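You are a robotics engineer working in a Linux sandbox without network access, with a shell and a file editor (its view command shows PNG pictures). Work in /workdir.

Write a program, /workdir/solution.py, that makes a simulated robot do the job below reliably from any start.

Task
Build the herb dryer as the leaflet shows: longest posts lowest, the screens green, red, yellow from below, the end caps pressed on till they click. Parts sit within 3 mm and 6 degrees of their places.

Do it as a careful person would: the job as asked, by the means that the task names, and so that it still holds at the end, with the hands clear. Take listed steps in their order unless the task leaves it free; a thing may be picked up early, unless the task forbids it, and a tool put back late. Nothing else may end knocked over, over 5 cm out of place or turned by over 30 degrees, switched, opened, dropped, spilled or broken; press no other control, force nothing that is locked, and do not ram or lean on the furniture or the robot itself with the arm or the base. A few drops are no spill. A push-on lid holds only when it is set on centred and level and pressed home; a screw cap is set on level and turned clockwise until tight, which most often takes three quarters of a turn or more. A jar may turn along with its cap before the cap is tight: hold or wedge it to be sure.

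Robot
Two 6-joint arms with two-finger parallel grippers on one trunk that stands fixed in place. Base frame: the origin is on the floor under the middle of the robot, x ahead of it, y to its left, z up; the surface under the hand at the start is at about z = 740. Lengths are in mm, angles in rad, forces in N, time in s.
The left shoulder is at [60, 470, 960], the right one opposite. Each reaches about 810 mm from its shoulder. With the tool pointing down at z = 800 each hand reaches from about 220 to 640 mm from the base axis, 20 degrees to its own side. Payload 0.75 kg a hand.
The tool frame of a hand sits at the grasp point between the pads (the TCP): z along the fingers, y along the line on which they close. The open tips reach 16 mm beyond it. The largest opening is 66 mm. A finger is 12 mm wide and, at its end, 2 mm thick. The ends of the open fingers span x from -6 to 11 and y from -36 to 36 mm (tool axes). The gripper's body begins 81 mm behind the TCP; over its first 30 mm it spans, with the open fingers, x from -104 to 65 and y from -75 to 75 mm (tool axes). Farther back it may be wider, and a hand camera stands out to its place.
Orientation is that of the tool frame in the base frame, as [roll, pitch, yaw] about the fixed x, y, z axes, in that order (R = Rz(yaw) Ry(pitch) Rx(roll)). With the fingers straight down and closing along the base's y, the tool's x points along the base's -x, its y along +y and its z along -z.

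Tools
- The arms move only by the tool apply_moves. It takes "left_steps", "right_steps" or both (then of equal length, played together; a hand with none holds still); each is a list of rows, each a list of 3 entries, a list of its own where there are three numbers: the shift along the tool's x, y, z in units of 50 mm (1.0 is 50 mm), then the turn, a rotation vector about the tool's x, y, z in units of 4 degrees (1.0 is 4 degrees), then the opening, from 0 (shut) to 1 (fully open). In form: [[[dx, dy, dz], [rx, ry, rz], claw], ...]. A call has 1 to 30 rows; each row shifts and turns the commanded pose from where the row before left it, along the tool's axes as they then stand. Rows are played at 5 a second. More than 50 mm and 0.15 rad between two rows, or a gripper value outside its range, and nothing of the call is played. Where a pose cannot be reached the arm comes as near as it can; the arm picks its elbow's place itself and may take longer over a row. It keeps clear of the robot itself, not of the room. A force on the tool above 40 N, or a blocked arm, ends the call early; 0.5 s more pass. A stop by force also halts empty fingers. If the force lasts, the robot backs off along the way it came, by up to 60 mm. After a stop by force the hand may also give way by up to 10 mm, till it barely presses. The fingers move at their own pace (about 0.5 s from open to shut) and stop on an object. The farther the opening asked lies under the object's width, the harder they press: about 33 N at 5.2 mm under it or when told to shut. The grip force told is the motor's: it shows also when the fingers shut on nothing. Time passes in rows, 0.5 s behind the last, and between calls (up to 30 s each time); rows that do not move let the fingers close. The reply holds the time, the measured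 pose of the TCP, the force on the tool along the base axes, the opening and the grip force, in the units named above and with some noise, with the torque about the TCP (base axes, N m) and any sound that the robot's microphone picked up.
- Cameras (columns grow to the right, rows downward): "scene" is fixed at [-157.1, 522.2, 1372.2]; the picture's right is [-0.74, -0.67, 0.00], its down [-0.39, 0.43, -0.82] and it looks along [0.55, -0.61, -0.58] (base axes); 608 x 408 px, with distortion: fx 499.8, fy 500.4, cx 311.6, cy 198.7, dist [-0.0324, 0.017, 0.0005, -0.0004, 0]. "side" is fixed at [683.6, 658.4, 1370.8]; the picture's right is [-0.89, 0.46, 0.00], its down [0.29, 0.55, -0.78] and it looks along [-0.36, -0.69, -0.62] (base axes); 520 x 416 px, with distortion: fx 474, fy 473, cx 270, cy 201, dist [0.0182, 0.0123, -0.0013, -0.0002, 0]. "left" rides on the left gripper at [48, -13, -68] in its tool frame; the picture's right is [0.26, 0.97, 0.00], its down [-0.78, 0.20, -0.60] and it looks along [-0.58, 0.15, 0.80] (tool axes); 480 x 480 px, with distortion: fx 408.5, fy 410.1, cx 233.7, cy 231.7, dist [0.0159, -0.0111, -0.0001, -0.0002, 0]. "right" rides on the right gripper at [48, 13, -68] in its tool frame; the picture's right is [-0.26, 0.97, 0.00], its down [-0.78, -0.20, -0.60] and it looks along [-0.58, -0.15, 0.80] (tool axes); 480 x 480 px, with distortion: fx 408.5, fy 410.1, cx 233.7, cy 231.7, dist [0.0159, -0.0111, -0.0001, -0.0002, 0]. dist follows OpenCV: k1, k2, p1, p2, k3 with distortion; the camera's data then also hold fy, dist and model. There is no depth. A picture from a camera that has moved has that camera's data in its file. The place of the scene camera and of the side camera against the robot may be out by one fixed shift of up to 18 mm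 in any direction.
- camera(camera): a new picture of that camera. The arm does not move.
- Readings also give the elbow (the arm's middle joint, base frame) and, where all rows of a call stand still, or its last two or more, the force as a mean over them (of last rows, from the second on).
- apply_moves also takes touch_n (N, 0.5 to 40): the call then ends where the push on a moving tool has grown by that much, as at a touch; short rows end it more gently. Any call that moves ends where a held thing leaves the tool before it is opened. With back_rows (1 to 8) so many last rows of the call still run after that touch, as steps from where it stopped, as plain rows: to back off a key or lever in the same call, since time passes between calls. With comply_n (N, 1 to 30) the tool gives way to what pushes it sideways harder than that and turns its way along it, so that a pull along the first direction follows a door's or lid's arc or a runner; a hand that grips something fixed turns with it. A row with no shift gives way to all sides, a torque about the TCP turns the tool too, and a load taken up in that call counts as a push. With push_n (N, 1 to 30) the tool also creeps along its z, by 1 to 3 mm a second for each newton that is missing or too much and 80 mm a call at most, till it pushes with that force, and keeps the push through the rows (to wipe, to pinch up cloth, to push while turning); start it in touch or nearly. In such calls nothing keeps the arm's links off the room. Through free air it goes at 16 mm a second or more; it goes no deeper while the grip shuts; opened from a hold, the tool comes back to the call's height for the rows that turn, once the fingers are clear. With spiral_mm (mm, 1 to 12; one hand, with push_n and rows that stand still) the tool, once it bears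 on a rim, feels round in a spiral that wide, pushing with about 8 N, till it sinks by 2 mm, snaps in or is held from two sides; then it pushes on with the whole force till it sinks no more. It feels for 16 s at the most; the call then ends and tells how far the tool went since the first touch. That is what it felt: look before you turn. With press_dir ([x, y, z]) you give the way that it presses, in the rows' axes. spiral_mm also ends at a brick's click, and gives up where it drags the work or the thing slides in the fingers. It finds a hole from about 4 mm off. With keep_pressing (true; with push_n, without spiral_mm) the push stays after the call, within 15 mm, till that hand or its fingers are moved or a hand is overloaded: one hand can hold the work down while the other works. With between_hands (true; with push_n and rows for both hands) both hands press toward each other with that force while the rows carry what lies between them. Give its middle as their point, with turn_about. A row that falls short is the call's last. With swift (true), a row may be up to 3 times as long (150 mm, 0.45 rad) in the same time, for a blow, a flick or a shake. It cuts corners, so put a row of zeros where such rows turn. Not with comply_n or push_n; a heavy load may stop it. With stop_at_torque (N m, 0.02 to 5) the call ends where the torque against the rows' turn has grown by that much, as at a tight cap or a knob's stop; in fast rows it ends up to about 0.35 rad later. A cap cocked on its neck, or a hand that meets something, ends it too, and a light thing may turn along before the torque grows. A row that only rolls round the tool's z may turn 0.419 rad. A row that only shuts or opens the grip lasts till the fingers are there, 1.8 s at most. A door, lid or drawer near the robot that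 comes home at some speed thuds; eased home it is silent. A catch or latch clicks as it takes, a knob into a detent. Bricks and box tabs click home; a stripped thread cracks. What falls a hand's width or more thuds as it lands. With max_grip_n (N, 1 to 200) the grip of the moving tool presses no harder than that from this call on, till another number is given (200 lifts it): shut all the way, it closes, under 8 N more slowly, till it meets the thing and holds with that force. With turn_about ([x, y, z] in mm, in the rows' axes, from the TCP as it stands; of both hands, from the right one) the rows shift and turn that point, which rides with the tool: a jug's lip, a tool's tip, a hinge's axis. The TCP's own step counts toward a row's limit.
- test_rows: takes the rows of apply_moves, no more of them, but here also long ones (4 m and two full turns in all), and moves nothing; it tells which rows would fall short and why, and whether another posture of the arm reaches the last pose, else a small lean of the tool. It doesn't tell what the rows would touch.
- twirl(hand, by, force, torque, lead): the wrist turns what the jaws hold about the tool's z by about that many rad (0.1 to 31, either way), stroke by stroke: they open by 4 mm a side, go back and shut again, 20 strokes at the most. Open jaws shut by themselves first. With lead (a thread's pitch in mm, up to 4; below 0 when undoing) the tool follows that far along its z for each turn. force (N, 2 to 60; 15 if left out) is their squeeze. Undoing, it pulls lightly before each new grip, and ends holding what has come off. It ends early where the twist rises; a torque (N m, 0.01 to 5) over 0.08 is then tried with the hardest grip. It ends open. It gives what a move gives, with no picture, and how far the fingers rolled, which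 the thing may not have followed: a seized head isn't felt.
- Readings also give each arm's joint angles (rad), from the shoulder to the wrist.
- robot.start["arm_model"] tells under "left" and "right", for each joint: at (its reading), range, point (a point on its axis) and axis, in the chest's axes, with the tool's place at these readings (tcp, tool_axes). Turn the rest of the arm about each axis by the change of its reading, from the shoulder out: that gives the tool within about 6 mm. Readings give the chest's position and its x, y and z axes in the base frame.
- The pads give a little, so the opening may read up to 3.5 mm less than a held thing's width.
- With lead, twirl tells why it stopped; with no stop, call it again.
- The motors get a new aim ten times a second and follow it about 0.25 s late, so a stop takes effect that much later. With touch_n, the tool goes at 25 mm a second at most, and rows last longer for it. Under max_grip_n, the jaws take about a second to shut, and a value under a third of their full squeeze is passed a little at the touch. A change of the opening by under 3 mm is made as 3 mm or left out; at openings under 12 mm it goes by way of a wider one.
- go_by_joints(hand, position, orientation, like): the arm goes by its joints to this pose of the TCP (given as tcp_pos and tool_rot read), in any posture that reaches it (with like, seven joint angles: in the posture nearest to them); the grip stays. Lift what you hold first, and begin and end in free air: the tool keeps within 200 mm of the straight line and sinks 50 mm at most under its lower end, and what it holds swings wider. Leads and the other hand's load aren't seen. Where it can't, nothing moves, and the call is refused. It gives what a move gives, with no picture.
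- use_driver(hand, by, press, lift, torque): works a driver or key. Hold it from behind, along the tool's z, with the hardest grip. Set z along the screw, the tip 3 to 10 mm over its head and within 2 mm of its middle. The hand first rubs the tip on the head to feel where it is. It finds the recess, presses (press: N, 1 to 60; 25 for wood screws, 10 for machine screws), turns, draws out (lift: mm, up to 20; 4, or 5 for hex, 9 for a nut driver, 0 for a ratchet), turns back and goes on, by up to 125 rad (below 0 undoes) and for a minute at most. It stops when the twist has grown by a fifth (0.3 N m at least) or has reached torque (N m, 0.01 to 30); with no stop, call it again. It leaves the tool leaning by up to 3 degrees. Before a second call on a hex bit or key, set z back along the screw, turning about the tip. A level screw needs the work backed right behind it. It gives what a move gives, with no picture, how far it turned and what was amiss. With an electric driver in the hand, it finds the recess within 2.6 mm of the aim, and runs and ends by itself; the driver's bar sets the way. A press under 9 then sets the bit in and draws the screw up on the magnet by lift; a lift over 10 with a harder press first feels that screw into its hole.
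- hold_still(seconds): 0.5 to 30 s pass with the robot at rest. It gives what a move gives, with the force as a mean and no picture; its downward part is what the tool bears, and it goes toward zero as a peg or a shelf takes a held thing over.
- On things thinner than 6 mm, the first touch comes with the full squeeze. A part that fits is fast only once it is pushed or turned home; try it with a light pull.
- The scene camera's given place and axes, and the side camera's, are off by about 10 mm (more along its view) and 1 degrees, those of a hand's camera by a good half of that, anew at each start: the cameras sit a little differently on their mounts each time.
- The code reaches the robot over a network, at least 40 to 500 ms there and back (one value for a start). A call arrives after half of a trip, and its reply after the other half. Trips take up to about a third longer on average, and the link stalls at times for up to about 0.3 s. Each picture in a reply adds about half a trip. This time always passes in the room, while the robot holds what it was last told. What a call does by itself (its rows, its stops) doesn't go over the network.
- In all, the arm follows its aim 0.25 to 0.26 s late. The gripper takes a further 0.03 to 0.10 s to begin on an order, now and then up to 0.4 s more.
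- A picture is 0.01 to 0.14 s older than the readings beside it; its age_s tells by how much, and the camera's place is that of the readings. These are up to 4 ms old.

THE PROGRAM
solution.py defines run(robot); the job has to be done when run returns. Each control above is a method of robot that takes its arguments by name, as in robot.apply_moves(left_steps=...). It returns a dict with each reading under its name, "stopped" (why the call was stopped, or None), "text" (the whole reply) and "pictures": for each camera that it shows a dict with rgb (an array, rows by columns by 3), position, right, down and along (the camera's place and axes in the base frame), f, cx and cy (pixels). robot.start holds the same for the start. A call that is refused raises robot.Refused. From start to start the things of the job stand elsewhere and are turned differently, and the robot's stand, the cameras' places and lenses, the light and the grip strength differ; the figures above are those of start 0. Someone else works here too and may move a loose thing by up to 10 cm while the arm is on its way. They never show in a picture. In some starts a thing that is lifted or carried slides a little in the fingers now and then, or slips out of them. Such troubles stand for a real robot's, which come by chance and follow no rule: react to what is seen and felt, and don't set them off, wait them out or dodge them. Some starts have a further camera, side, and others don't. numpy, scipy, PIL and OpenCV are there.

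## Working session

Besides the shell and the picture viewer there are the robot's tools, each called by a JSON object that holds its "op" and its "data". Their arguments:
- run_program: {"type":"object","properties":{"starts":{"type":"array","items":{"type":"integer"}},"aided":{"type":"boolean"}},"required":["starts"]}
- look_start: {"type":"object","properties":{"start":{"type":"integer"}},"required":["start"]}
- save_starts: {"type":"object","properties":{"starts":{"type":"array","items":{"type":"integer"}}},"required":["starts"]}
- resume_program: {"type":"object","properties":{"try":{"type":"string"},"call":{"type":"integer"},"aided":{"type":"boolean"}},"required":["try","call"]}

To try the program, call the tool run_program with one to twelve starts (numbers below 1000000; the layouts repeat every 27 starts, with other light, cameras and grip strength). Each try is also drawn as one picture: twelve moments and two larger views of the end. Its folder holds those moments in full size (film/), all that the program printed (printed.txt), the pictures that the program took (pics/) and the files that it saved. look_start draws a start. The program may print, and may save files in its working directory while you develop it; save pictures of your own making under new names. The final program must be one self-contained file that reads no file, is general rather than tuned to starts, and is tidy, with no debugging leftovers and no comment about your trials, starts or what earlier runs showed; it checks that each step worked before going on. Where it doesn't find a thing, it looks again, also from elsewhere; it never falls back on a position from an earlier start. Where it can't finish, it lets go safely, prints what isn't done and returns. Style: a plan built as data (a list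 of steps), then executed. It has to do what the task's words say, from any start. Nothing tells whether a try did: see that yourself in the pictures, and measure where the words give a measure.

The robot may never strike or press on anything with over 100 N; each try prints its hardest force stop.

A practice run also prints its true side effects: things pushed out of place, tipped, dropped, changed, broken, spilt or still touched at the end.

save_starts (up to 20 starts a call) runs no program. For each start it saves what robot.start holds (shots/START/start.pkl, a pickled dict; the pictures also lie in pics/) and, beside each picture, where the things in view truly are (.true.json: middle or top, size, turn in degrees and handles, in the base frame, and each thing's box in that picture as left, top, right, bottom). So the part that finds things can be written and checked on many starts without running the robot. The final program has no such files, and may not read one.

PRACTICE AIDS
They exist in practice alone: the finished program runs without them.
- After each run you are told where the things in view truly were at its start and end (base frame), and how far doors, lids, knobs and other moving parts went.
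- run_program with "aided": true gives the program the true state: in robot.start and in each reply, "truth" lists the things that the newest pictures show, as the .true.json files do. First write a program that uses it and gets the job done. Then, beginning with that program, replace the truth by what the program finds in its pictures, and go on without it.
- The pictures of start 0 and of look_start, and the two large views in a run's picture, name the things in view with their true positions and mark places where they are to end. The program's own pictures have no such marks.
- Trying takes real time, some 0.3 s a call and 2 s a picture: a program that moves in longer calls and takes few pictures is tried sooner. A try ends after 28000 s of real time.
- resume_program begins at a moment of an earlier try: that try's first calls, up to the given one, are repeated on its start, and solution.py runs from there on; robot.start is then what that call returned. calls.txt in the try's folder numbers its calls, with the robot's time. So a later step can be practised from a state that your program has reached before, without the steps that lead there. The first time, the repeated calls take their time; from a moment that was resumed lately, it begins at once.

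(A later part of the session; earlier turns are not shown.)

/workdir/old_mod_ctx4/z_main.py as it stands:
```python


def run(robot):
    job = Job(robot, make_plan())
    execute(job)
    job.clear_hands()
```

View /workdir/v/caps031.png

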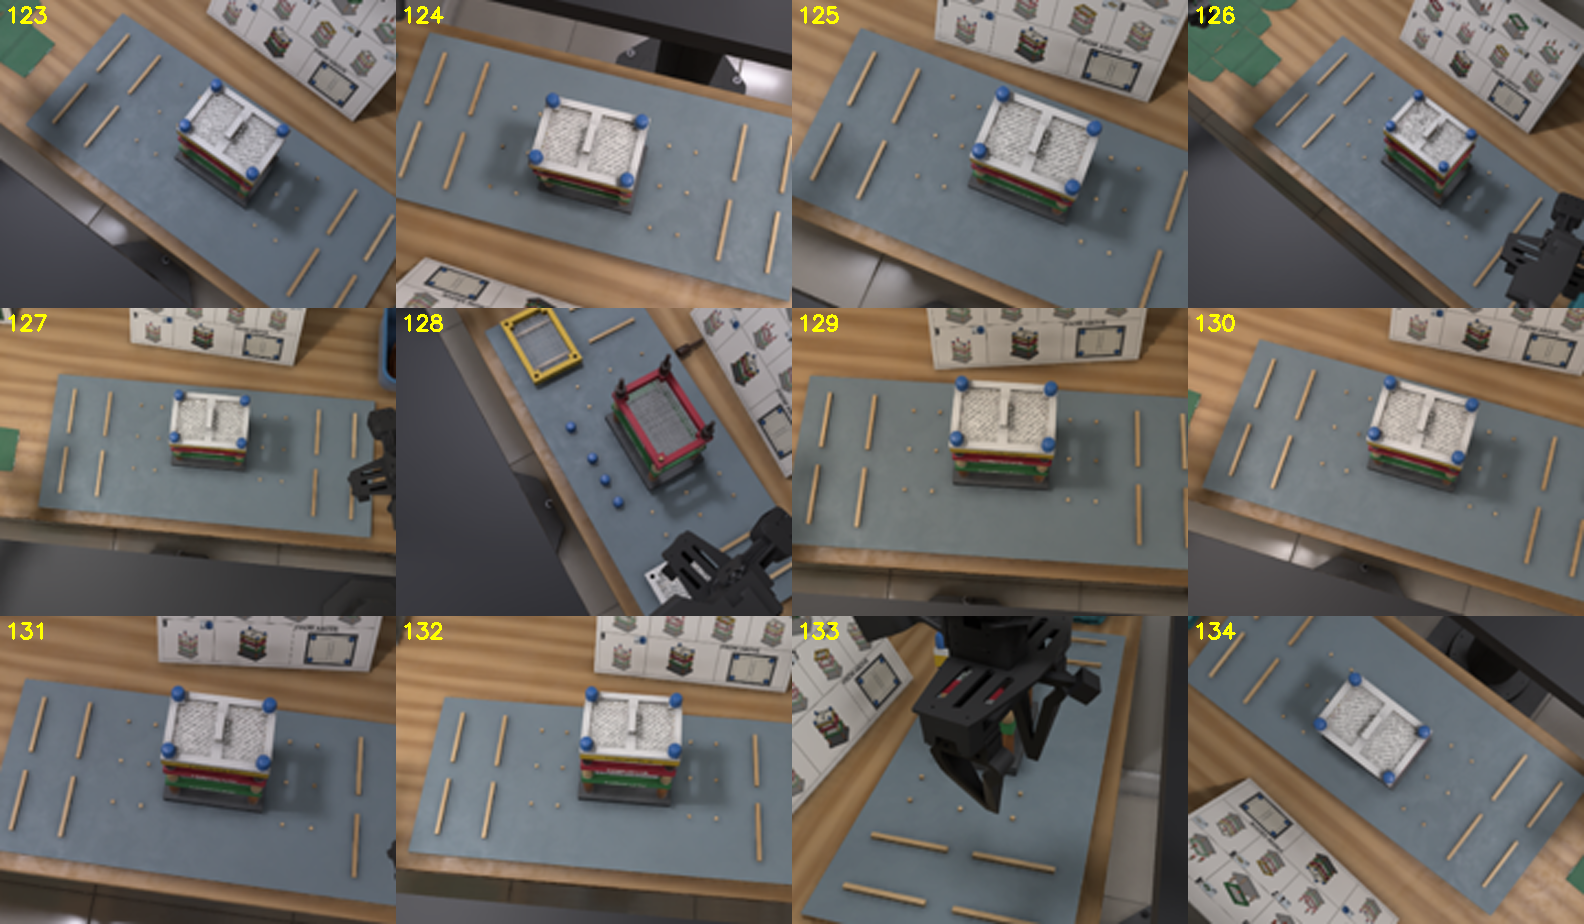

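View /workdir/runs/031_start128/film.png

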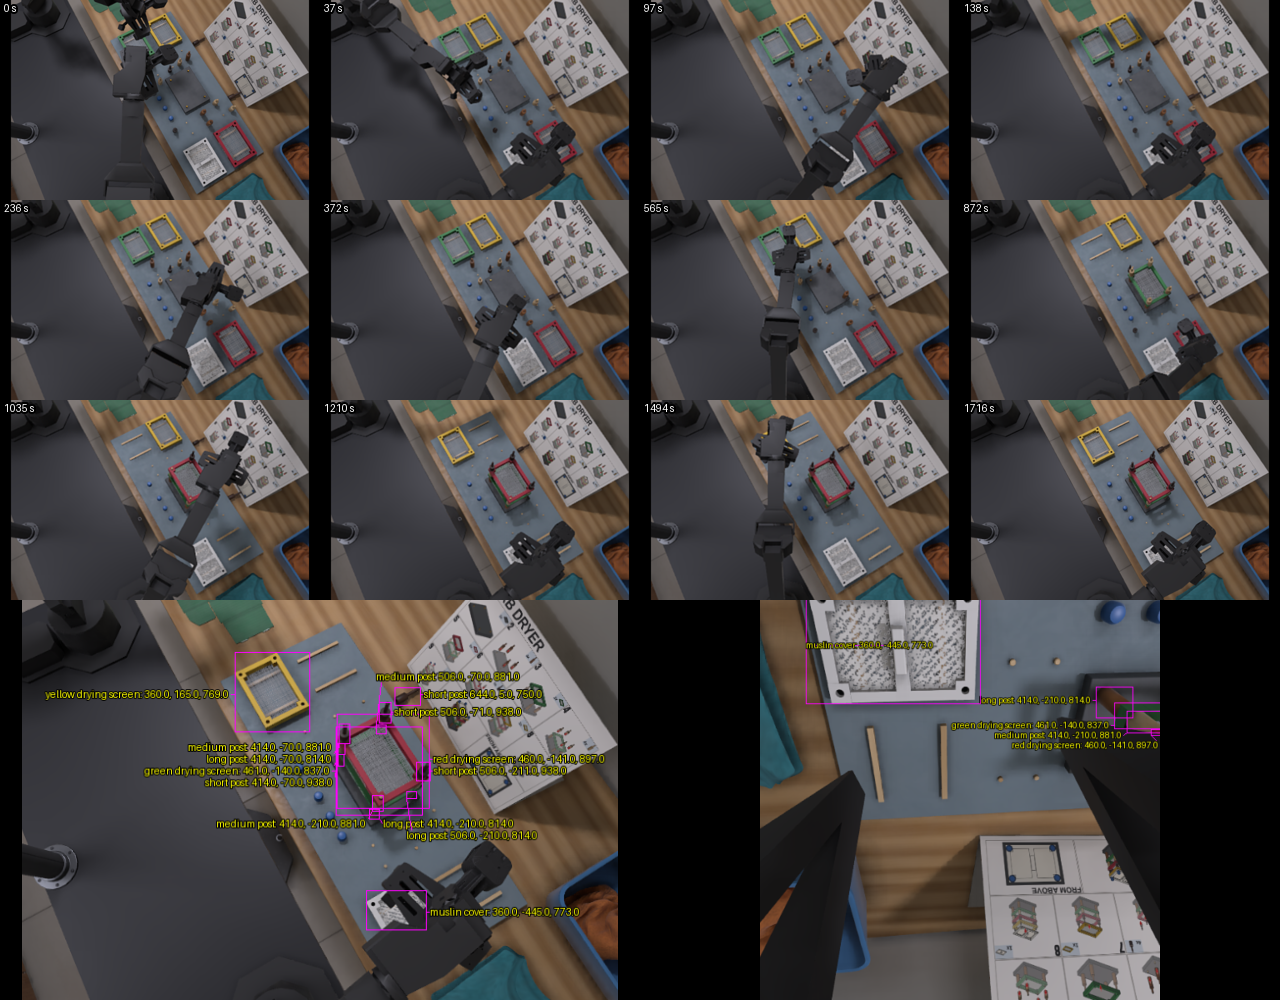

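```bash
cd /workdir && cat mod/h_choose.py
```

```text
# ---------------------------------------------------------------- choosing hand, part and grasp

Move = namedtuple("Move", "cost hand part grasp pick place pose")
Reach = namedtuple("Reach", "cost q")
AWKWARD, RELAY_COST = 14.0, 25.0
SKEWS = (0.2, -0.2, 0.35, -0.35)


def cheapest(moves):
    return min(moves, key=lambda move: move.cost, default=Move(np.inf, *[None] * 6))


def shortlist(options, count):
    """For each hand that has any, its best grasps with their costs."""
    lists = []
    for hand, grasps, reach in options:
        best = np.argsort(reach.cost + grasps.cost)[:min(count, np.isfinite(reach.cost).sum())]
        lists += [(hand, chosen(grasps, best), chosen(reach, best))] if len(best) else []
    return lists


class Chooser:
    """Weighs the ways to bring a part somewhere; with `whim` above zero it also takes less obvious ones.
    `goals` holds for each kind the places on the dryer that are still empty, in their order."""

    def __init__(self, hands, site, goals, rng, whim):
        self.hands, self.site, self.goals, self.rng, self.whim = hands, site, goals, rng, whim

    def reach(self, hand, part, pose, grasps, solids=None):
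        solids = (solids or self.site.solids(part)) + moved_solids(pose, part.kind.solids)
        return Reach(*stations(hand, part.kind, pose, grasps, solids))

    def picks(self, part, solids=None, skew=0):
        """For each hand, what its grasps of the part cost where it is now, with the fingers askew by this angle."""
        grasps, solids = part.kind.grasps(lies(part.kind, part.pose)), (solids or self.site.solids(part)) + part.solids
        pose = part.swivelled(skew)
        return [(hand, grasps, Reach(*stations(hand, part.kind, pose, grasps, solids))) for hand in self.hands]

    def threading(self, kind, goal, lying):
        """For each hand, what it costs to set a part on the goal in each grasp."""
        grasps, options = kind.grasps(lying), []
        usable, solids = np.isfinite(grasps.threading), self.site.solids() + moved_solids(goal, kind.solids)
        for hand in self.hands:
            cost, q = grasps.threading.astype(float), np.zeros((len(usable), 6))
            more, q[usable] = stations(hand, kind, goal, chosen(grasps, usable), solids, kind.pin + 22)
            cost[usable] += more
            options.append((hand, grasps, Reach(cost, q)))
        return options

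    def move(self, hand, part, grasps, picks, places, pose):
        cost = (picks.cost + places.cost + grasps.cost + 0.3 * distance(picks.q, places.q)
                + self.whim * self.rng.random(len(picks.q)))
        best = cost.argmin()
        return Move(cost[best], hand, part, chosen(grasps, best), picks.q[best], places.q[best], pose)

    def later_solids(self, part):
        """What will stand round a part when its turn has come."""
        plate, earlier = self.site.dryer[0].pose, list(self.goals)[:list(self.goals).index(part.kind)]
        tower = box((*-Frame.half, -1), (*Frame.half, self.goals[part.kind][0][2, 3] - PLATE_TOP))
        used_up = [other for other in self.site.loose if other.kind in earlier]
        return self.site.solids(part, *used_up) + moved_solids(plate, [tower])

    def next_move(self, kind):
        """The move to the first goal that leaves the best parts for the other goals, or one that prepares for it."""
        parts = [part for part in self.site.loose if part.kind is kind]
        if not parts:
            raise Trouble("no %s is to be seen" % kind.name)
        parts = list(filter(self.site.is_on_dryer, parts)) or parts
        picks, moves = [self.picks(part) for part in parts], []
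        for goal in self.goals[kind][:len(parts)]:
            places = {lying: self.threading(kind, goal, lying) for lying in {lies(kind, part.pose) for part in parts}}
            moves.append([cheapest(self.move(hand, part, grasps, pick, place, goal)
                                   for (hand, grasps, pick), (*_, place) in zip(options, places[lies(kind, part.pose)]))
                          for part, options in zip(parts, picks)])
        costs = np.minimum([[move.cost for move in row] for row in moves], RELAY_COST)
        costs[0] = 1.1 * costs[0] + [100 * (not within_reach(options)) for options in picks]
        best = linear_sum_assignment(costs)[1][0]
        move = moves[0][best]
        if not within_reach(picks[best]):
            move = self.make_way(parts[best])
        elif move.cost > AWKWARD:
            move = cheapest([move._replace(cost=move.cost + 4), self.relay(parts[best])])
        if np.isinf(move.cost):
            raise Trouble("no hand can bring the %s to its place" % kind.name)
        return move

    def relay(self, part, away_from=None, skew=0):
        """The move that sets a part down where it can be gripped anew and taken to its goal, at the cost of both."""
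        kind, goal, later = part.kind, self.goals[part.kind][0], self.later_solids(part)
        count = 12 if kind.round else 1000
        firsts = shortlist(self.picks(part, skew=skew), count)
        seconds = {lying: shortlist(self.threading(kind, goal, lying), count) for lying in {False, kind.round}}
        away_from, best = away_from or part, cheapest([])
        for tight, pose in self.site.free_poses(part)[:400]:
            if distance(pose[:3, 3], away_from.pose[:3, 3]) < (40 if away_from is part else 130):
                continue
            first = cheapest(self.move(hand, part, grasps, pick, self.reach(hand, part, pose, grasps), pose)
                             for hand, grasps, pick in firsts)
            if tight + first.cost + 6 < best.cost:
                second = cheapest(
                    self.move(hand, part, grasps, self.reach(hand, part, pose, grasps, later), place, goal)
                    for hand, grasps, place in seconds[lies(kind, pose)])
                total = tight + first.cost + min(second.cost, RELAY_COST + 10 * lies(kind, pose))
                best = cheapest([best, first._replace(cost=total)])
        LOG_('relay', best.cost)
        return best

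    def make_way(self, part):
        """The move that clears away a neighbour which keeps the hands from a part, or else takes the part askew."""
        others = sorted((other for other in self.site.loose if other is not part),
                        key=lambda other: distance(other.middle, part.middle))
        for group in [[other] for other in others[:4]] + [others[:2], others[:3]]:
            if within_reach(self.picks(part, self.site.solids(part, *group))):
                move = self.relay(group[0], part)
                if np.isfinite(move.cost):
                    return move
        skews = [skew for skew in SKEWS if lies(part.kind, part.pose) and within_reach(self.picks(part, skew=skew))]
        return cheapest(self.relay(part, skew=skew) for skew in skews[:2] if abs(skew) == abs(skews[0]))

    def fetch(self):
        """The move that brings in a part to which the growing dryer would bar the way, if there is one."""
        for part in self.site.loose:
            if part.kind.round and not within_reach(self.picks(part, self.later_solids(part))):
                move = self.relay(part)
                if np.isfinite(move.cost):
                    return move
        return None

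    def put_down(self, hand):
        """The move that sets the held part down again; if the fingers would meet the mat first, from just over it."""
        part, grasps = hand.part, grasp_table([hand.grasp._replace(pose=inv(hand.held))])
        free = self.site.free_poses(part)[:400]
        for over in (0, 5, 12):
            poses = [(tight + 3 * lies(part.kind, pose), shifted(pose, over * UP)) for tight, pose in free]
            move = cheapest(self.move(hand, part, grasps, Reach(cost, hand.q[None]),
                                      Reach(*stations(hand, part.kind, pose, grasps, self.site.solids())), pose)
                            for cost, pose in poses)
            if np.isfinite(move.cost):
                return move
        raise Trouble("there is no room for the %s" % part.kind.name)

    def press(self, cap):
        """The hand and the posture that press a cap best."""
        grasps = CAP.presses()
        options = [(hand, self.reach(hand, cap, cap.pose, grasps)) for hand in self.hands]
        move = cheapest(self.move(hand, cap, grasps, reach, reach, cap.pose) for hand, reach in options)
        if np.isinf(move.cost):
            raise Trouble("no hand reaches the top of an end cap")
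        return move


def within_reach(options):
    return any(np.isfinite(reach.cost).any() for _, _, reach in options)
```

```bash
cd /workdir && cat t66.py; ls runs/031_start133/pics | tail -4; python - <<'E'
import cv2,numpy as np,glob
f=sorted(glob.glob('runs/031_start133/pics/*.png'))[-6:]
print(f)
ims=[cv2.resize(cv2.imread(x),(400,400)) for x in f]
cv2.imwrite('v/e133.png',np.vstack([np.hstack(ims[:3]),np.hstack(ims[3:])]))
E
```

```text
import glob,json,os,sys
run,d,t0,t1=sys.argv[1],sys.argv[2],float(sys.argv[3]),float(sys.argv[4])
calls=[l.split() for l in open(f'runs/{run}/calls.txt')]
pics=sorted(glob.glob(d+'/*.json'),key=lambda p:int(os.path.basename(p).split('_')[0]))
pics=iter([p for p in pics if not os.path.basename(p).startswith('000')]); line=''
for c in calls:
    if len(c)<4 or not c[0].isdigit(): continue
    if c[3]=='camera':
        p=next(pics); j=json.load(open(p))
        if t0<float(c[1])<t1: print(line,'|',c[0],os.path.basename(p)[:-5],j['position'],[round(x,2) for x in j['along']])
        line=''
    else: line+=' %s:%s'%(c[1],c[3][0])
973_left.json
973_left.png
978_right.json
978_right.png
['runs/031_start133/pics/947_right.png', 'runs/031_start133/pics/951_right.png', 'runs/031_start133/pics/955_right.png', 'runs/031_start133/pics/970_left.png', 'runs/031_start133/pics/973_left.png', 'runs/031_start133/pics/978_right.png']
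```

View /workdir/v/e133.png

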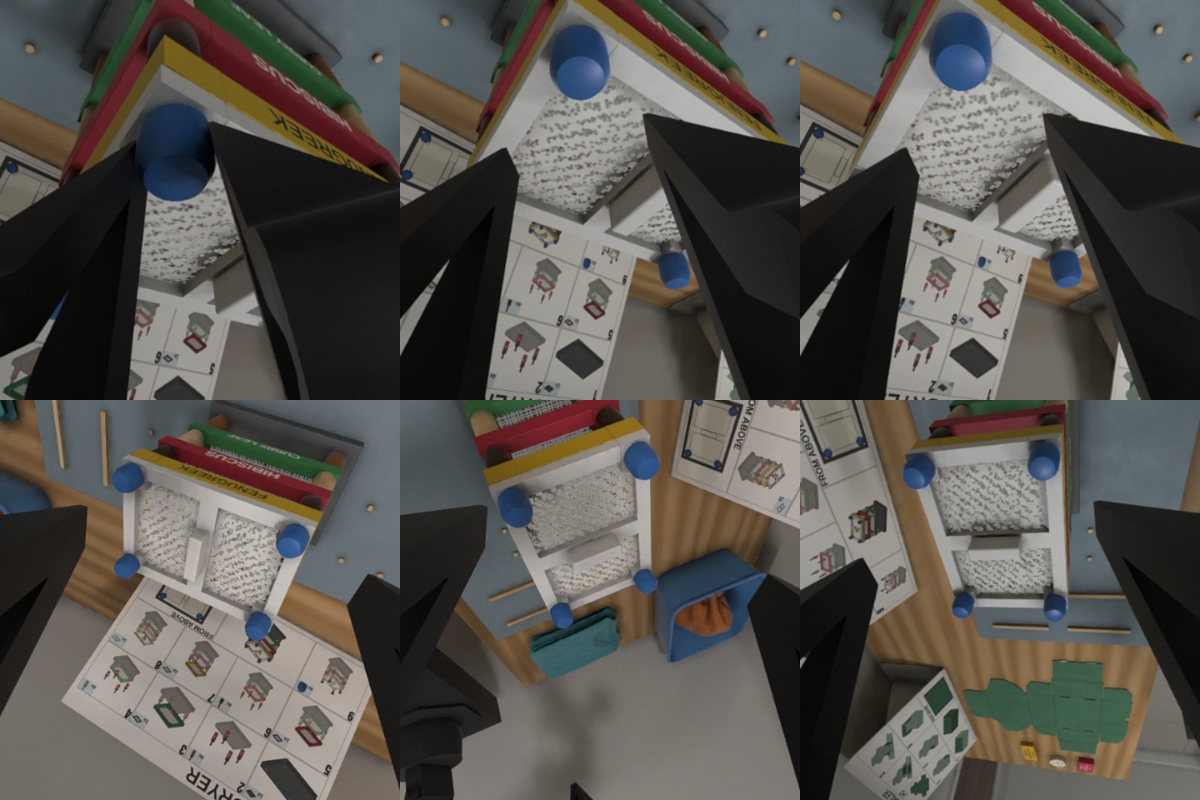

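```bash
cd /workdir && cat mod/g_hand.py
```

```text
# ---------------------------------------------------------------- one hand at work

ROUND_WEIGHTS = np.array([25, 25, 4, 1, 1, 0.5])       # how much an error of turn and of place counts
FRAME_WEIGHTS = np.array([50, 50, 80, 1, 1, 0.5])
PROBES = np.array([(0, 0, 0)] * 3 + [(1.2 * np.cos(a), 1.2 * np.sin(a), 0) for a in 2.5 * np.arange(7)])
WIDE = 22.0     # the gap that an arm keeps while it swings


class Hand(Arm):
    """An arm with its camera and the part that it holds."""

    def __init__(self, robot, hand, site):
        super().__init__(robot, hand)
        self.eye = Eye(self)
        self.site, self.part, self.held, self.grasp, self.pinched = site, None, None, None, None

    def body(self, margin=0):
        """The arm as solids; the gripper's come last."""
        elbow, wrist, _ = links(self.hand, self.q)
        limbs = [box(p - 42, p + 42) for p in np.linspace(elbow, wrist, 5) + self.base]
        gap = self.width / 2
        gripper = [box((-110, -75, -200), (65, 75, -70)), box((-32, -gap - 24, -70), (30, gap + 24, -18)),
                   box((-16, -gap - 13, -18), (19, gap + 13, 16))]
        return [solid._replace(half=solid.half + margin) for solid in limbs + moved_solids(self.pose(), gripper)]

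    def gaps(self, path, solids):
        """For each posture, how near the arm and its load come to the solids."""
        spheres = opened(self.hand, self.opening)
        if self.part:
            load = self.part.kind.balls
            spheres = np.vstack([spheres, np.c_[apply(self.held, load[:, :3]), load[:, 3]]])
        return np.minimum(least_gaps(self.pose(path), spheres, solids).min(1), forearm_gaps(self, path, solids))

    def exits(self, q, solids):
        """Joint paths from posture q into free air: straight up, and then with the arm drawn in."""
        rising, found = [q], []
        while len(rising) < 9:
            higher = self.solve_near(shifted(self.pose(rising[-1]), 25 * UP), rising[-1])
            if joint_margin(higher) < 0.01 or np.abs(higher - rising[-1]).max() > 0.3:
                break
            rising.append(higher)
        for count in range(1, len(rising) + 1):
            drawn_in = rising[count - 1] + np.arange(1, 13)[:, None] * [0, -0.08, 0.04, 0, 0, 0]
            path = np.vstack([rising[:count], drawn_in[joint_margin(drawn_in) > 0.01]])
            gaps = self.gaps(path, solids)
            fine = np.minimum.accumulate(gaps) > min(gaps[0], 8) - 1
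            found += [path[:end] for end in range(count, len(path) + 1, 3) if fine[end - 1] and gaps[end - 1] > WIDE]
        return sorted(found, key=len)[:12] + found[-3:]

    def route(self, start, goal, solids):
        """The shortest way out, across and in that keeps well clear of the solids, or None."""
        pairs = product(self.exits(start, solids), self.exits(goal, solids))
        for out, back in sorted(pairs, key=lambda pair: sum(map(len, pair))):
            count = int(np.abs(back[-1] - out[-1]).max() / 0.04) + 2
            if self.gaps(np.linspace(out[-1], back[-1], count), solids).min() > WIDE:
                return out, back[::-1]
        return None

    def travel(self, *goals):
        """Goes to the first of these postures to which there is a free way."""
        solids = self.site.solids() + self.other.body()
        way = next(filter(None, (self.route(self.q, goal, solids) for goal in goals)), None)
        if not way:
            raise NoWay("the %s arm has no free way" % self.hand)
        up, down = way
        if len(up) > 1:
            self.follow(up[1:])
        self.swing(down[0])
        if len(down) > 1:
            self.follow(down[1:])

    def travel_over(self, q, heights, way=UP):
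        """Goes to the first of these heights over a posture that can be reached."""
        goals = [self.solve_near(shifted(self.pose(q), height * way), q) for height in heights]
        self.travel(*(goal for goal in goals if joint_margin(goal) > 0.01 and np.abs(goal - q).max() < 1))

    def park(self):
        side = SIDE[self.hand]
        q = inverse(self.hand, frame(turn(2, -0.3 * side) @ turn(1, np.pi), [330, 420 * side, 1070]))
        if distance(self.q, q) > 0.2:
            self.travel(q)

    def vantages(self, target, ranges, keep_out=()):
        """Postures in free air from which the camera looks at the target. The elbow stays bent: in a straight arm
        the joints' friction reads as a large force."""
        heading = np.arctan2(*(target - SHOULDER[self.hand])[1::-1])
        away, tilt, yaw, roll = np.array(list(product(ranges, np.arange(-0.2, 1, 0.22), (-0.9, -0.45, 0, 0.45, 0.9),
                                                      (-1.2, -0.6, 0, 0.6, 1.2)))).T
        R = turn(2, heading + yaw) @ turn(1, np.pi - tilt) @ turn(2, roll)
        sight = apply(self.eye.mount, away[:, None] * unit([0, -0.12, 1]))
        q = self.solve(frame(R, target - (R @ sight[..., None])[..., 0]), 1)
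        q = q[(joint_margin(q) > 0.1) & (q[:, 2] > 0.5) & (np.abs(q[:, 3]) < 1.5) & (q[:, 4] > 0.2)]
        return q[self.gaps(q, self.site.solids() + self.other.body() + list(keep_out)) >= FAR]

    def watch(self, goal):
        """Goes to where the camera has the best view of the other hand's load and of what it is set on."""
        keep_out = [box(goal[:3, 3] - [95, 120, 60], goal[:3, 3] + [95, 120, 70])] + self.other.body(25)
        options = self.vantages(goal[:3, 3] + 15 * UP, (210, 260, 320), keep_out)
        points = np.vstack([apply(goal, CORNERS + z * UP) for z in (-20, 5, 25, 60)])
        costs = []
        for q in options:
            camera = self.pose(q) @ self.eye.mount
            away = camera[:3, 3] - goal[:3, 3]
            costs.append(distance(away) / 80 + 8 * abs(unit(away)[2] - 0.62) + 0.3 * posture_cost(q)
                         - 0.4 * self.eye.would_show(camera, points, self.other.body()[-2:]).sum())
        self.grip(FULL_OPENING)
        self.travel(*options[np.argsort(costs)[:4]])

    def settle(self, held, goal, weights, within):
        """Trims the arm's place until the pose that rides on the tool is near enough to its goal."""
        for _ in range(3):
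            if distance(weights * motion(self.pose() @ held, goal)) < within:
                return
            self.trim(held, goal, weights)

    def find_part(self, part, spread):
        """Fits a part that should lie under the fingers; if it does not show there, looks again from farther up."""
        for again in (False, True):
            if again:
                self.rise()
            view = self.eye.look()
            fit = first_good(part.find(locate, view, wider * np.array(spread), self.site.blockers(part))
                             for wider in (1, 0.4, 2.2))
            LOG_('pick', fit.share, fit.seen, fit.pose[:3, 3] - part.pose[:3, 3])
            if fit.share >= 0.55 or fit.seen <= 15 and not again:
                return fit
        raise Trouble("the %s is not where it was seen" % part.kind.name)

    def pick(self, part, grasp, q):
        """Looks closely at a part, grips it and lifts it. A lying part swivels into line with the closing fingers."""
        T, spread = self.pose(q), [0.012, 0.012, 0.04, 3, 3, 0.7]
        self.travel_over(q, (45, 35), way_in(T))
        self.grip(grasp.opening + 10)
        fit = self.find_part(part, spread)
        self.opening = grasp.opening
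        if fit.seen < 30:
            self.go(shifted(T, 18 * way_in(T)), 12)
            fit = self.find_part(part, spread)
        if fit.share >= 0.55:
            part.pose, T = fit.pose, fit.pose @ inv(part.pose) @ T
        self.go(shifted(T, 14 * way_in(T)), 12)
        self.go(shifted(T, 2 * way_in(T)), 6)
        self.settle(np.eye(4), T, np.array([20, 20, 20, 1, 1, 0.7]), 1.5)
        LOG_('at', between(T, self.pose())[3:])
        self.grip(0, max_grip_n=part.kind.squeeze)
        self.order("hold_still", seconds=0.5)
        lying, along, across = lies(part.kind, part.pose), part.pose[:3, 2], self.pose()[:3, 1]
        skew = np.arctan(along @ across / (np.cross(along, UP) @ across)) if lying else 0
        if not -4.5 < self.width - grasp.width < 2 + 15 * abs(skew):
            self.let_go(grasp.opening)
            raise Trouble("the fingers missed the %s" % part.kind.name)
        self.part, self.held, self.grasp = part, inv(self.pose()) @ part.swivelled(skew), grasp
        self.site.loose.remove(part)
        self.pinched = (inv(self.pose()) @ T)[:3, 3] + [3.5, 0, 8]
        self.held[1, 3] -= self.pinched[1]
        self.pinched[1] = 0
        self.go(shifted(self.pose(), 35 * UP), 10)
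        LOG_('width', self.width, skew)
        if part.kind.round:
            self.held = inv(self.pose()) @ self.find_load(self.eye.look(), 0.5 if lying else 1)

    def load(self):
        return self.pose() @ self.held

    def find_load(self, view, slack, blockers=()):
        """The pose of the held part in a picture; it may have slid in the fingers."""
        pivot = frame(p=self.pinched)
        model = about(inv(self.held) @ pivot, self.part.kind.outline)
        spread = np.array([0.03, 0.08, 0.03, 2.5, 0.7, 2.5] if self.part.kind.round else [0.05, 0.08, 0.03, 3, 3, 3])
        blurs = (6, 4, 4, 2.5, 2.5, 1.5, 1.5)
        fit = first_good(locate(view, model, self.pose() @ pivot, wider * spread, blockers, blurs)
                         for wider in (slack, 1.5, 3))
        LOG_('load', fit.share, fit.seen, between(self.pose() @ pivot, fit.pose) * [57, 57, 57, 1, 1, 1])
        if fit.share < 0.5:
            raise Trouble("the %s does not show in the hand" % self.part.kind.name)
        return fit.pose @ inv(pivot) @ self.held

    def find_goal(self, view, goal, blockers):
        """Where a goal on the dryer lies in a picture."""
        bearing = self.site.bearing()
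        fit = locate(view, assembly(bearing, goal), goal, [0.005, 0.005, 0.01, 2, 2, 1.5],
                     blockers + self.site.blockers(*bearing))
        LOG_('goal', fit.share, fit.seen, fit.pose[:3, 3] - goal[:3, 3], np.degrees(between(goal, fit.pose)[:3]))
        if fit.share < 0.3 and fit.seen > 60:
            raise Trouble("the dryer is not where it was seen")
        return fit.pose if fit.share > 0.5 else goal

    def sight(self, goal, slack=0.6):
        """Measures the load and its goal, a round part by this hand's camera and a frame by the other's."""
        kind = self.part.kind
        view, gripper = (self.eye.look(), []) if kind.round else (self.other.eye.look(), self.body()[-3:])
        seen = self.find_load(view, slack, gripper)
        there = self.find_goal(view, goal, gripper + moved_solids(seen, kind.solids))
        if kind.round:
            self.held = inv(self.pose()) @ seen
            return self.facing(frame(goal[:3, :3], there[:3, 3]))
        self.held = inv(self.pose()) @ goal @ inv(there) @ seen
        return goal

    def facing(self, goal):
        """The goal, turned about its axis as the held part is if that part is round."""
        if not self.part.kind.round:
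            return goal
        R = goal[:3, :3].T @ self.load()[:3, :3]
        return goal @ frame(turn(2, np.arctan2(R[1, 0] - R[0, 1], R[0, 0] + R[1, 1])))

    def carry(self, pose, step=20.0, free=True):
        self.go(pose @ inv(self.held), step, free)

    def sunk(self, goal):
        """How far the held part is down over its pins."""
        return goal[2, 3] + self.part.kind.pin - self.load()[2, 3]

    def seat(self, place, q):
        """Threads the held part onto its pins, trying round the aim until it goes down."""
        kind, pin = self.part.kind, self.part.kind.pin
        weights = ROUND_WEIGHTS if kind.round else FRAME_WEIGHTS
        self.travel_over(q, pin + np.array([35, 25, 17]))
        if not kind.round:
            self.other.watch(place)
            self.sight(place, 1)
        for aside in PROBES:
            if distance(between(self.facing(place) @ inv(self.held), self.pose(q))[:3]) > 0.35:
                raise Trouble("the %s has turned in the fingers" % kind.name)
            self.carry(shifted(self.facing(place), (pin + 10) * UP), 8)
            goal = shifted(self.sight(place), aside)
            self.carry(shifted(goal, (pin + 5) * UP))
            self.settle(self.held, shifted(goal, (pin + 3.5) * UP), weights, 1.3)
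            LOG_("hover", int(distance(aside) > 0), OFF_(goal, self.load()))
            if self.sunk(goal) < -9:
                raise Trouble("something is in the way of the %s" % kind.name)
            for depth, promising in ((3, -9), (7, 1.5), (8, 2.5), (9, 4)):
                self.trim(self.held, shifted(goal, (pin - depth) * UP), weights, free=False)
                LOG_('  down', OFF_(goal, self.load()), self.force)
                if not promising < self.sunk(goal) < 4:
                    break
            if self.sunk(goal) >= 4:
                self.carry(shifted(goal, -UP), 6, free=False)
                for _ in range(2):
                    if self.sunk(goal) < pin - 2:
                        self.trim(self.held, shifted(goal, -UP), weights, free=False)
                LOG_('  seat', OFF_(goal, self.load()), self.force)
                goal = self.sight(place)
                LOG_('  seen', OFF_(goal, self.load()))
                if self.sunk(goal) > min(5, pin - 6):
                    return
        raise Trouble("the %s does not go onto its pins" % kind.name)

    def set_down(self, pose, q):
        """Lowers the held part to a free spot and lets go of it."""
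        self.travel_over(q, (40, 30))
        if self.part.kind.round:
            self.held = inv(self.pose()) @ self.find_load(self.eye.look(), 0.6)
        pose = self.facing(pose)
        self.carry(shifted(pose, 12 * UP), 10)
        self.carry(shifted(pose, 2 * UP), 4, free=False)
        for _ in range(2):
            self.trim(self.held, shifted(pose, -0.5 * UP), np.array([30, 30, 30, 0.4, 0.4, 1]), free=False)
            LOG_('  set', motion(pose, self.load()) * [57, 57, 57, 1, 1, 1], self.force)
        self.leave(self.site.loose, shifted(pose, motion(pose, self.load())[3:] * [1, 1, 0]))

    def abandon(self):
        """Lowers the held part till it meets something, and lets go of it there."""
        for _ in range(20):
            gap = self.gaps(self.q[None], self.site.solids())[0]
            if gap < 2:
                break
            self.go(shifted(self.pose(), -gap * UP), 10, free=False)
        self.leave(self.site.loose, self.load())

    def leave(self, parts, pose):
        """Lets go of the held part, which now belongs to `parts` and stands at this pose."""
        self.part.pose = pose
        parts.append(self.part)
        self.part = None
        self.let_go(self.grasp.opening)

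    def let_go(self, opening):
        self.grip(opening)
        self.rise()

    def rise(self):
        T = self.pose()
        self.go(shifted(T, 45 * way_in(T)), 10)

    def press(self, cap, q):
        """Presses a cap home with the shut fingertips, aiming anew until it clicks."""
        self.travel_over(q, (25, 15))
        for _ in range(3):
            self.grip(40)
            fit = self.find_part(cap, [0.01, 0.01, 0.01, 2, 2, 1.5])
            T = shifted(self.pose(q), (fit.pose - cap.pose)[:3, 3] * (fit.share >= 0.55))
            self.grip(0)
            self.go(shifted(T, 7 * UP), 10)
            self.settle(np.eye(4), shifted(T, 2 * UP), np.array([10, 10, 4, 1, 1, 0.5]), 1.2)
            self.go(shifted(T, -HOVER * UP), 3, free=False)
            LOG_('touch', motion(T, self.pose())[3:], self.force)
            self.bear_down(lambda: cap.clicked)
            self.go(shifted(self.pose(), 30 * UP), 10)
            if cap.clicked:
                return
        raise Trouble("an end cap did not click")
```

```bash
cd /workdir && cat mod/i_job.py mod/z_main.py
```

```text
# ---------------------------------------------------------------- the job

Step = namedtuple("Step", "action kind at", defaults=(None, None))
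SURVEY = Step("survey")
LOOKOUTS = [(480, 0), (480, -180), (480, 180), (620, 0), (340, 0)]


def make_plan():
    """The steps in the leaflet's order; `at` is from the middle of the plate's top."""
    steps = [Step("find_plate"), Step("calibrate"), SURVEY, Step("gather")]
    corners, level = CORNERS[:, :2], 0.0
    for post_kind, screen in ((LONG, GREEN), (MEDIUM, RED), (SHORT, YELLOW)):
        steps += [Step("fit", post_kind, (*corner, level)) for corner in corners]
        steps.append(Step("fit", screen, (0, 0, level + post_kind.seat)))
        level += post_kind.seat + screen.seat
    steps.append(Step("fit", COVER, (0, 0, level)))
    for corner in corners:
        at = (*corner, level + COVER.seat)
        steps += [Step("fit", CAP, at), Step("press", CAP, at)]
    return steps + [Step("inspect")]


def describe(step):
    return step.action.replace("_", " ") + (" " + step.kind.name if step.kind else "")


class Job:
    """Carries out the steps and knows which of them are done."""

    def __init__(self, robot, steps):
        self.steps, self.finished, self.failures = steps, set(), dict.fromkeys(steps, 0)
        self.site, self.rng = Site(), np.random.default_rng(1)
        self.hands = left, right = [Hand(robot, hand, self.site) for hand in SIDE]
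        left.other, right.other = right, left

    def place_of(self, step):
        return self.site.dryer[0].pose @ frame(p=step.at)

    def part_at(self, step):
        return next((part for part in self.site.dryer[1:]
                     if part.kind is step.kind and distance(part.pose[:3, 3], self.place_of(step)[:3, 3]) < 5), None)

    def done(self, step):
        if step.kind is None:
            return step in self.finished
        part = self.part_at(step)
        return part is not None and (step.action != "press" or part.clicked)

    def do(self, step):
        getattr(self, step.action)(step)
        self.finished.add(step)

    def chooser(self, step):
        goals = {}
        for other in self.steps:
            if other.action == "fit" and not self.done(other):
                goals.setdefault(other.kind, []).append(self.place_of(other))
        return Chooser(self.hands, self.site, goals, self.rng, 1.5 * self.failures[step])

    def visit(self, hand, postures):
        """Pictures from those of the postures to which there is a way."""
        hand.other.park()
        hand.grip(FULL_OPENING)
        for q in postures:
            try:
                hand.travel(q)
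            except NoWay:
                continue
            yield hand.eye.look()

    def visit_all(self, options):
        """Pictures from postures of either hand."""
        options, views = sorted(options, key=lambda option: option[1][0]), []
        for hand in self.hands:
            postures = [q for owner, q in options if owner is hand]
            views += self.visit(hand, postures) if postures else []
        return views

    def overlook(self, hand, postures):
        """The highest and plainest of the postures."""
        cost = np.abs(postures[:, 3]) + np.abs(postures[:, 5]) - hand.pose(postures)[:, 2, 3] / 200
        return postures[np.argsort(cost + 0.5 * sum(self.failures.values()) * self.rng.random(len(cost)))[:1]]

    def find_plate(self, step):
        """Looks for the base plate. Its first sighting, set level, is the datum for both arms."""
        for spot, hand in product(LOOKOUTS, self.hands):
            for view in self.visit(hand, self.overlook(hand, hand.vantages(np.r_[spot, PLATE_TOP], (330, 400)))):
                found = find_plate(view)
                if found is not None:
                    seen = view.pose @ found
                    level = rot(np.cross(seen[:3, 2], UP))
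                    x, y, _ = view.pose[:3, 3] + level @ (seen - view.pose)[:3, 3]
                    self.site.dryer = [Part(PLATE, frame(turn(2, rotvec(level @ seen[:3, :3])[2]), (x, y, PLATE_TOP)))]
                    self.site.keep_out = [box((x + 190, -900, 0), (1500, 900, 950))]
                    LOG_('plate', hand.hand, spot, x, y, np.degrees(rotvec(self.site.dryer[0].pose[:3, :3])))
                    return
        raise Trouble("the base plate is not to be seen")

    def calibrate(self, step):
        """Each hand looks at the plate from postures that differ as much as possible."""
        plate, scale = self.site.dryer[0].pose, np.array([3, 2, 2, 1, 1, 1])
        for hand in self.hands:
            hand.other.park()
            options = hand.vantages(plate[:3, 3], (190, 260, 330))
            postures, eye = list(self.overlook(hand, options)), hand.eye
            while 0 < len(postures) < 14:
                postures.append(options[distance(options[:, None] * scale, postures * scale).min(1).argmax()])
            for view in self.visit(hand, postures):
                if len(eye.of_fingers) < 3:
                    eye.sight_fingers(view)
                if eye.sight_plate(view, plate) and len(eye.of_plate) >= 8:
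                    eye.drop_outliers()
                    if len(eye.of_plate) >= 8:
                        break
            eye.drop_outliers()
            if len(eye.of_plate) < 5 or not eye.of_fingers:
                raise Trouble("the %s camera does not see the plate and its fingers well enough" % hand.hand)
        self.site.deck = moved_solids(frame(p=np.mean([hand.base for hand in self.hands], axis=0)), DECK)

    def tour(self, count=12):
        """Pictures that between them show every spot of the mat and round it, most spots several times."""
        plate = self.site.dryer[0].pose
        points = apply(plate, np.c_[grid((240, 40), (440, 40)), np.zeros(13 * 23)])
        top = max(map(top_of, solids_of(self.site.dryer)))
        tower = moved_solids(plate, [box((-50, -75, 1), (50, 75, top - PLATE_TOP))])
        options, gains = [], []
        for hand, target in product(self.hands, apply(plate, np.c_[grid((120, 120), (340, 170)), np.zeros(15)])):
            for q in hand.vantages(target, (330, 400))[self.rng.integers(7)::7]:
                camera = hand.pose(q) @ hand.eye.mount
                away = camera[:3, 3] - points
                options.append((hand, q))
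                gains.append(hand.eye.would_show(camera, points, tower) * np.clip((650 - distance(away)) / 300, 0, 1)
                             * (unit(away)[:, 2] > 0.5))
        gains, shown, taken = np.array(gains), np.zeros(len(points)), []
        for _ in range(count):
            best = (gains @ 0.4 ** shown).argmax()
            taken.append(options[best])
            shown, gains[best] = shown + gains[best], 0
        return self.visit_all(taken)

    def close_looks(self, target, size, count):
        """Pictures of a thing of this size from near by, from ways that differ as much as they can."""
        ranges = size / 2 + np.array([190, 230, 280, 340])
        options = [(hand, q) for hand in self.hands for q in hand.vantages(target, ranges)]
        cameras = np.array([(hand.pose(q) @ hand.eye.mount)[:3, 3] for hand, q in options]).reshape(-1, 3)
        blockers = [solid for solid in self.site.blockers() if gap_to(solid, target[None])[0] > 15]
        ways = unit(cameras - target)
        costs = (distance(cameras, target) / 80 + 5 * np.abs(ways[:, 2] - 0.8) + 10 * hidden(target, cameras, blockers)
                 + 0.3 * posture_cost(np.array([q for _, q in options]).reshape(-1, 6)) + self.rng.random(len(options)))
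        taken = []
        for _ in options[:count]:
            best = costs.argmin()
            taken.append(options[best])
            costs += 4 * np.maximum(1 - distance(ways, ways[best]) / 0.7, 0)
        return self.visit_all(taken)

    def clear_hands(self, step=SURVEY):
        """Frees both hands of whatever they hold or touch, and parks them."""
        for hand in self.hands:
            hand.order("hold_still", seconds=0.5)
            if hand.part and hand.width < hand.grasp.width - 6:
                self.site.loose.append(hand.part)
                hand.part = None
            if not hand.part and hand.width > hand.opening + 4:
                hand.grip(min(hand.width + 12, FULL_OPENING))
            if hand.gaps(hand.q[None], self.site.solids())[0] < 10:
                hand.rise()
        for hand in sorted(self.hands, key=lambda hand: hand.part is not None):
            if hand.part:
                move = self.chooser(step).put_down(hand)
                hand.set_down(move.pose, move.place)
            hand.park()

    def dryer_looks(self):
        top = max(map(top_of, solids_of(self.site.dryer)))
        return self.close_looks(np.r_[self.site.dryer[0].pose[:2, 3], top - 10], 200, 3)

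    def look_into(self, guesses, least):
        for guess in filter(self.site.is_new, guesses):
            LOG_('guess', guess.kind.name, guess.middle, guess.pose[:3, 2])
            self.site.verify(self.close_looks(guess.middle, 60 if guess.kind.round else 200, 2), guess, least)

    def survey(self, step):
        """Takes stock: where the mat, the dryer and the loose parts are, and where there is room. While a part is
        missing it looks again, and then also accepts a fainter outline."""
        site = self.site
        self.clear_hands()
        site.unsure, suspects = True, []
        for attempt, least in enumerate((0.56, 0.53, 0.5)):
            views = self.tour() + (self.dryer_looks() if site.dryer[1:] else [])
            if site.mat:
                site.find_table(views)
            else:
                site.find_mat(views)
            if not attempt:
                suspects = site.check_dryer(views) + site.check_loose(views)
            self.look_into(site.find_standing(views) + suspects, least)
            self.look_into(site.guess(views), least)
            if not any(map(site.missing, KINDS)):
                break
        site.find_room(views)
        site.unsure = False

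    def take(self, move):
        hand, part = move.hand, move.part
        LOG_('==', part.kind.name, hand.hand, 'cost', move.cost, part.middle, 'up', part.pose[:3, 2], 'to', move.pose[:3, 3], move.pose[:3, 2], 'tilt %.0f' % np.degrees(np.arccos(-move.grasp.pose[2, 2])), move.grasp.pose[:3, 3], move.grasp.opening, move.pick, move.place)
        hand.other.park()
        hand.cap = part if part.kind is CAP else None
        hand.pick(part, move.grasp, move.pick)

    def gather(self, step):
        """Brings in the parts that could not be reached later on."""
        for _ in self.site.loose[:4]:
            move = self.chooser(step).fetch()
            if move is None:
                return
            self.take(move)
            move.hand.set_down(move.pose, move.place)

    def fit(self, step):
        """Sets a part on its pins and looks at the result; or makes a move that has to come before that."""
        move = self.chooser(step).next_move(step.kind)
        hand, part = move.hand, move.part
        self.take(move)
        if not np.allclose(move.pose, self.place_of(step)):
            hand.set_down(move.pose, move.place)
            return
        hand.seat(move.pose, move.place)
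        hand.leave(self.site.dryer, move.pose)
        view, gripper = (hand.eye.look(), []) if part.kind.round else (hand.other.eye.look(), hand.body()[-3:])
        if self.site.is_astray(part, locate, view, gripper):
            raise Trouble("the %s does not sit in its place" % part.kind.name)

    def press(self, step):
        """Presses a cap home till it clicks."""
        move = self.chooser(step).press(self.part_at(step))
        LOG_('== press', move.hand.hand, move.cost, 'tilt %.0f' % np.degrees(np.arccos(-move.grasp.pose[2, 2])), move.pick)
        move.hand.other.park()
        move.hand.cap = move.part
        move.hand.press(move.part, move.pick)

    def inspect(self, step):
        """Looks over the finished dryer."""
        views = self.dryer_looks()
        self.site.check_dryer(views)
        if any(self.site.is_astray(part, locate_in, views) for part in self.site.bearing()):
            raise Trouble("the cover or an end cap does not show in its place")

    def stand_back(self):
        """Leaves both hands empty and clear of the work, whatever has happened."""
        for last_resort in (False, False, True, True):
            try:
                for hand in self.hands:
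                    if last_resort and hand.part:
                        hand.abandon()
                self.clear_hands()
                return
            except Exception as trouble:
                print("standing back:", trouble)
                LOG_('TROUBLE', traceback.format_exc())


def execute(job, patience=14):
    """Does the first step that is not done, until none is left; after any trouble it takes stock first."""
    for _ in range(4 * len(job.steps)):
        step = next((step for step in job.steps if not job.done(step)), None)
        if step is None or job.failures[step] >= 5 or sum(job.failures.values()) >= patience:
            return
        try:
            job.do(step)
        except Exception as trouble:
            print("%s: %s" % (describe(step), trouble))
            LOG_('TROUBLE', trouble if isinstance(trouble, Trouble) else traceback.format_exc())
            job.failures[step] += 1
            job.finished.discard(SURVEY)


def run(robot):
    job = Job(robot, make_plan())
    execute(job)
    job.stand_back()
    undone = [describe(step) for step in job.steps if step != SURVEY and not job.done(step)]
    print("Not done: " + ", ".join(undone) if undone else "The dryer is built and all four caps have clicked.")
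```

```bash
cd /workdir && python t66.py 031_start128 keep/pics128 1090 1330
```

```text
 1066.8:a 1068.2:a 1069.0:a 1069.8:a 1071.0:a 1072.8:a 1079.2:a 1085.6:a 1091.0:a 1092.2:a 1093.5:h | 602 654_left [369.9, 80.5, 826.6] [-0.67, -0.74, -0.04]
 1095.6:a 1096.8:a 1097.6:a 1098.4:a 1100.4:a 1101.5:h 1103.1:a 1104.3:h | 611 663_left [363.8, 83.7, 817.7] [-0.68, -0.73, -0.04]
 1108.9:a 1110.3:a 1111.7:a 1113.0:h | 616 668_left [406.8, -43.5, 1026.5] [-0.06, -0.23, -0.97]
 1114.1:a 1114.9:a 1115.7:a 1116.5:a 1117.7:a 1119.0:h | 623 675_left [407.3, -44.4, 1009.9] [-0.05, -0.25, -0.97]
 1120.5:a 1122.3:a 1123.6:h | 627 679_left [406.6, -43.4, 1055.0] [-0.07, -0.25, -0.97]
 1128.4:a 1133.0:a 1134.0:a 1135.2:h | 632 684_left [440.9, 202.3, 893.4] [0.17, -0.55, -0.81]
 1136.9:a 1138.3:a 1139.1:a 1139.9:a 1141.1:a 1142.2:h 1143.8:a 1146.2:a 1147.7:a 1149.0:a 1149.8:a 1150.6:a 1151.8:a 1153.6:a 1163.7:a 1164.6:a 1165.8:a 1167.1:h | 651 704_left [626.1, 103.7, 878.0] [-0.09, -0.49, -0.87]
 1168.7:a 1169.9:a 1170.7:a 1171.5:a 1172.2:a 1174.4:a 1175.5:h 1176.7:a 1178.8:a 1179.9:h 1181.0:h 1186.4:a 1188.3:a 1191.6:a 1192.9:h | 667 720_left [288.8, 132.3, 1076.8] [0.12, -0.46, -0.88]
 1196.5:a 1197.8:h | 670 723_left [198.7, 160.4, 1080.0] [0.46, 0.05, -0.89]
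 1200.7:a 1202.0:h | 673 726_left [425.8, 117.2, 1053.0] [0.5, -0.37, -0.78]
 1205.3:a 1206.6:h | 676 729_left [515.2, 333.2, 1072.2] [-0.16, -0.56, -0.82]
 1208.7:a 1210.0:h | 679 733_left [537.1, 373.6, 1055.0] [0.16, -0.66, -0.74]
 1213.6:a 1214.8:a 1218.0:a 1219.3:h | 684 738_right [514.9, -617.7, 1049.2] [0.25, 0.5, -0.83]
 1222.7:a 1224.0:h | 687 741_right [364.4, -469.0, 1071.8] [0.43, -0.07, -0.9]
 1226.4:a 1227.6:h | 690 744_right [245.3, -465.7, 1071.3] [0.43, -0.1, -0.9]
 1229.8:a 1231.1:h | 693 747_right [254.3, -400.5, 1060.7] [0.41, 0.28, -0.87]
 1234.7:a 1236.0:h | 696 750_right [547.8, -320.7, 1105.4] [0.11, 0.54, -0.83]
 1240.3:a 1241.6:h | 699 753_right [253.5, -264.4, 1065.3] [0.43, -0.23, -0.87]
 1245.8:a 1247.1:h | 702 756_right [313.5, -229.1, 1073.1] [0.14, 0.38, -0.92]
 1248.3:a 1250.9:a 1252.2:h | 706 760_right [493.2, -316.4, 1164.1] [-0.15, 0.7, -0.7]
 1256.3:a 1257.6:h | 709 763_right [304.3, -210.7, 1168.3] [0.7, 0.24, -0.68]
 1261.6:a 1262.9:h | 712 766_right [318.4, -24.0, 1166.2] [0.55, -0.54, -0.64]
 1276.7:a 1277.7:a 1281.3:a 1282.5:h | 717 772_left [461.9, 55.2, 1010.8] [0.63, -0.05, -0.78]
 1287.1:a 1288.4:h | 720 775_left [602.4, 249.3, 991.2] [0.1, -0.77, -0.63]
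 1319.5:a 1324.5:a 1325.8:h | 724 779_left [394.2, -21.6, 1041.6] [0.68, 0.1, -0.73]
```

```bash
cd /workdir && python - <<'E'
import cv2,numpy as np,glob
f=['704_left','772_left','775_left','779_left']
ims=[cv2.resize(cv2.imread(f'keep/pics128/{x}.png'),(720,720),interpolation=cv2.INTER_CUBIC) for x in f]
cv2.imwrite('v/e128.png',np.vstack([np.hstack(ims[:2]),np.hstack(ims[2:])]))
E
sed -n 650,668p runs/031_start128/calls.txt; ls keep/pics128 | sed -n '/^70[0-9]/p;/^71[0-9]/p'
```

```text
650 1167.1 s hold_still
651 1167.2 s camera
652 1168.7 s apply_moves
653 1169.9 s apply_moves
654 1170.7 s apply_moves
655 1171.5 s apply_moves
656 1172.2 s apply_moves
657 1174.4 s apply_moves
658 1175.5 s hold_still
659 1176.7 s apply_moves
660 1178.8 s apply_moves
661 1179.9 s hold_still
662 1181.0 s hold_still
663 1186.4 s apply_moves
664 1188.3 s apply_moves
665 1191.6 s apply_moves
666 1192.9 s hold_still
667 1193.0 s camera
668 1196.5 s apply_moves
704_left.json
704_left.png
```

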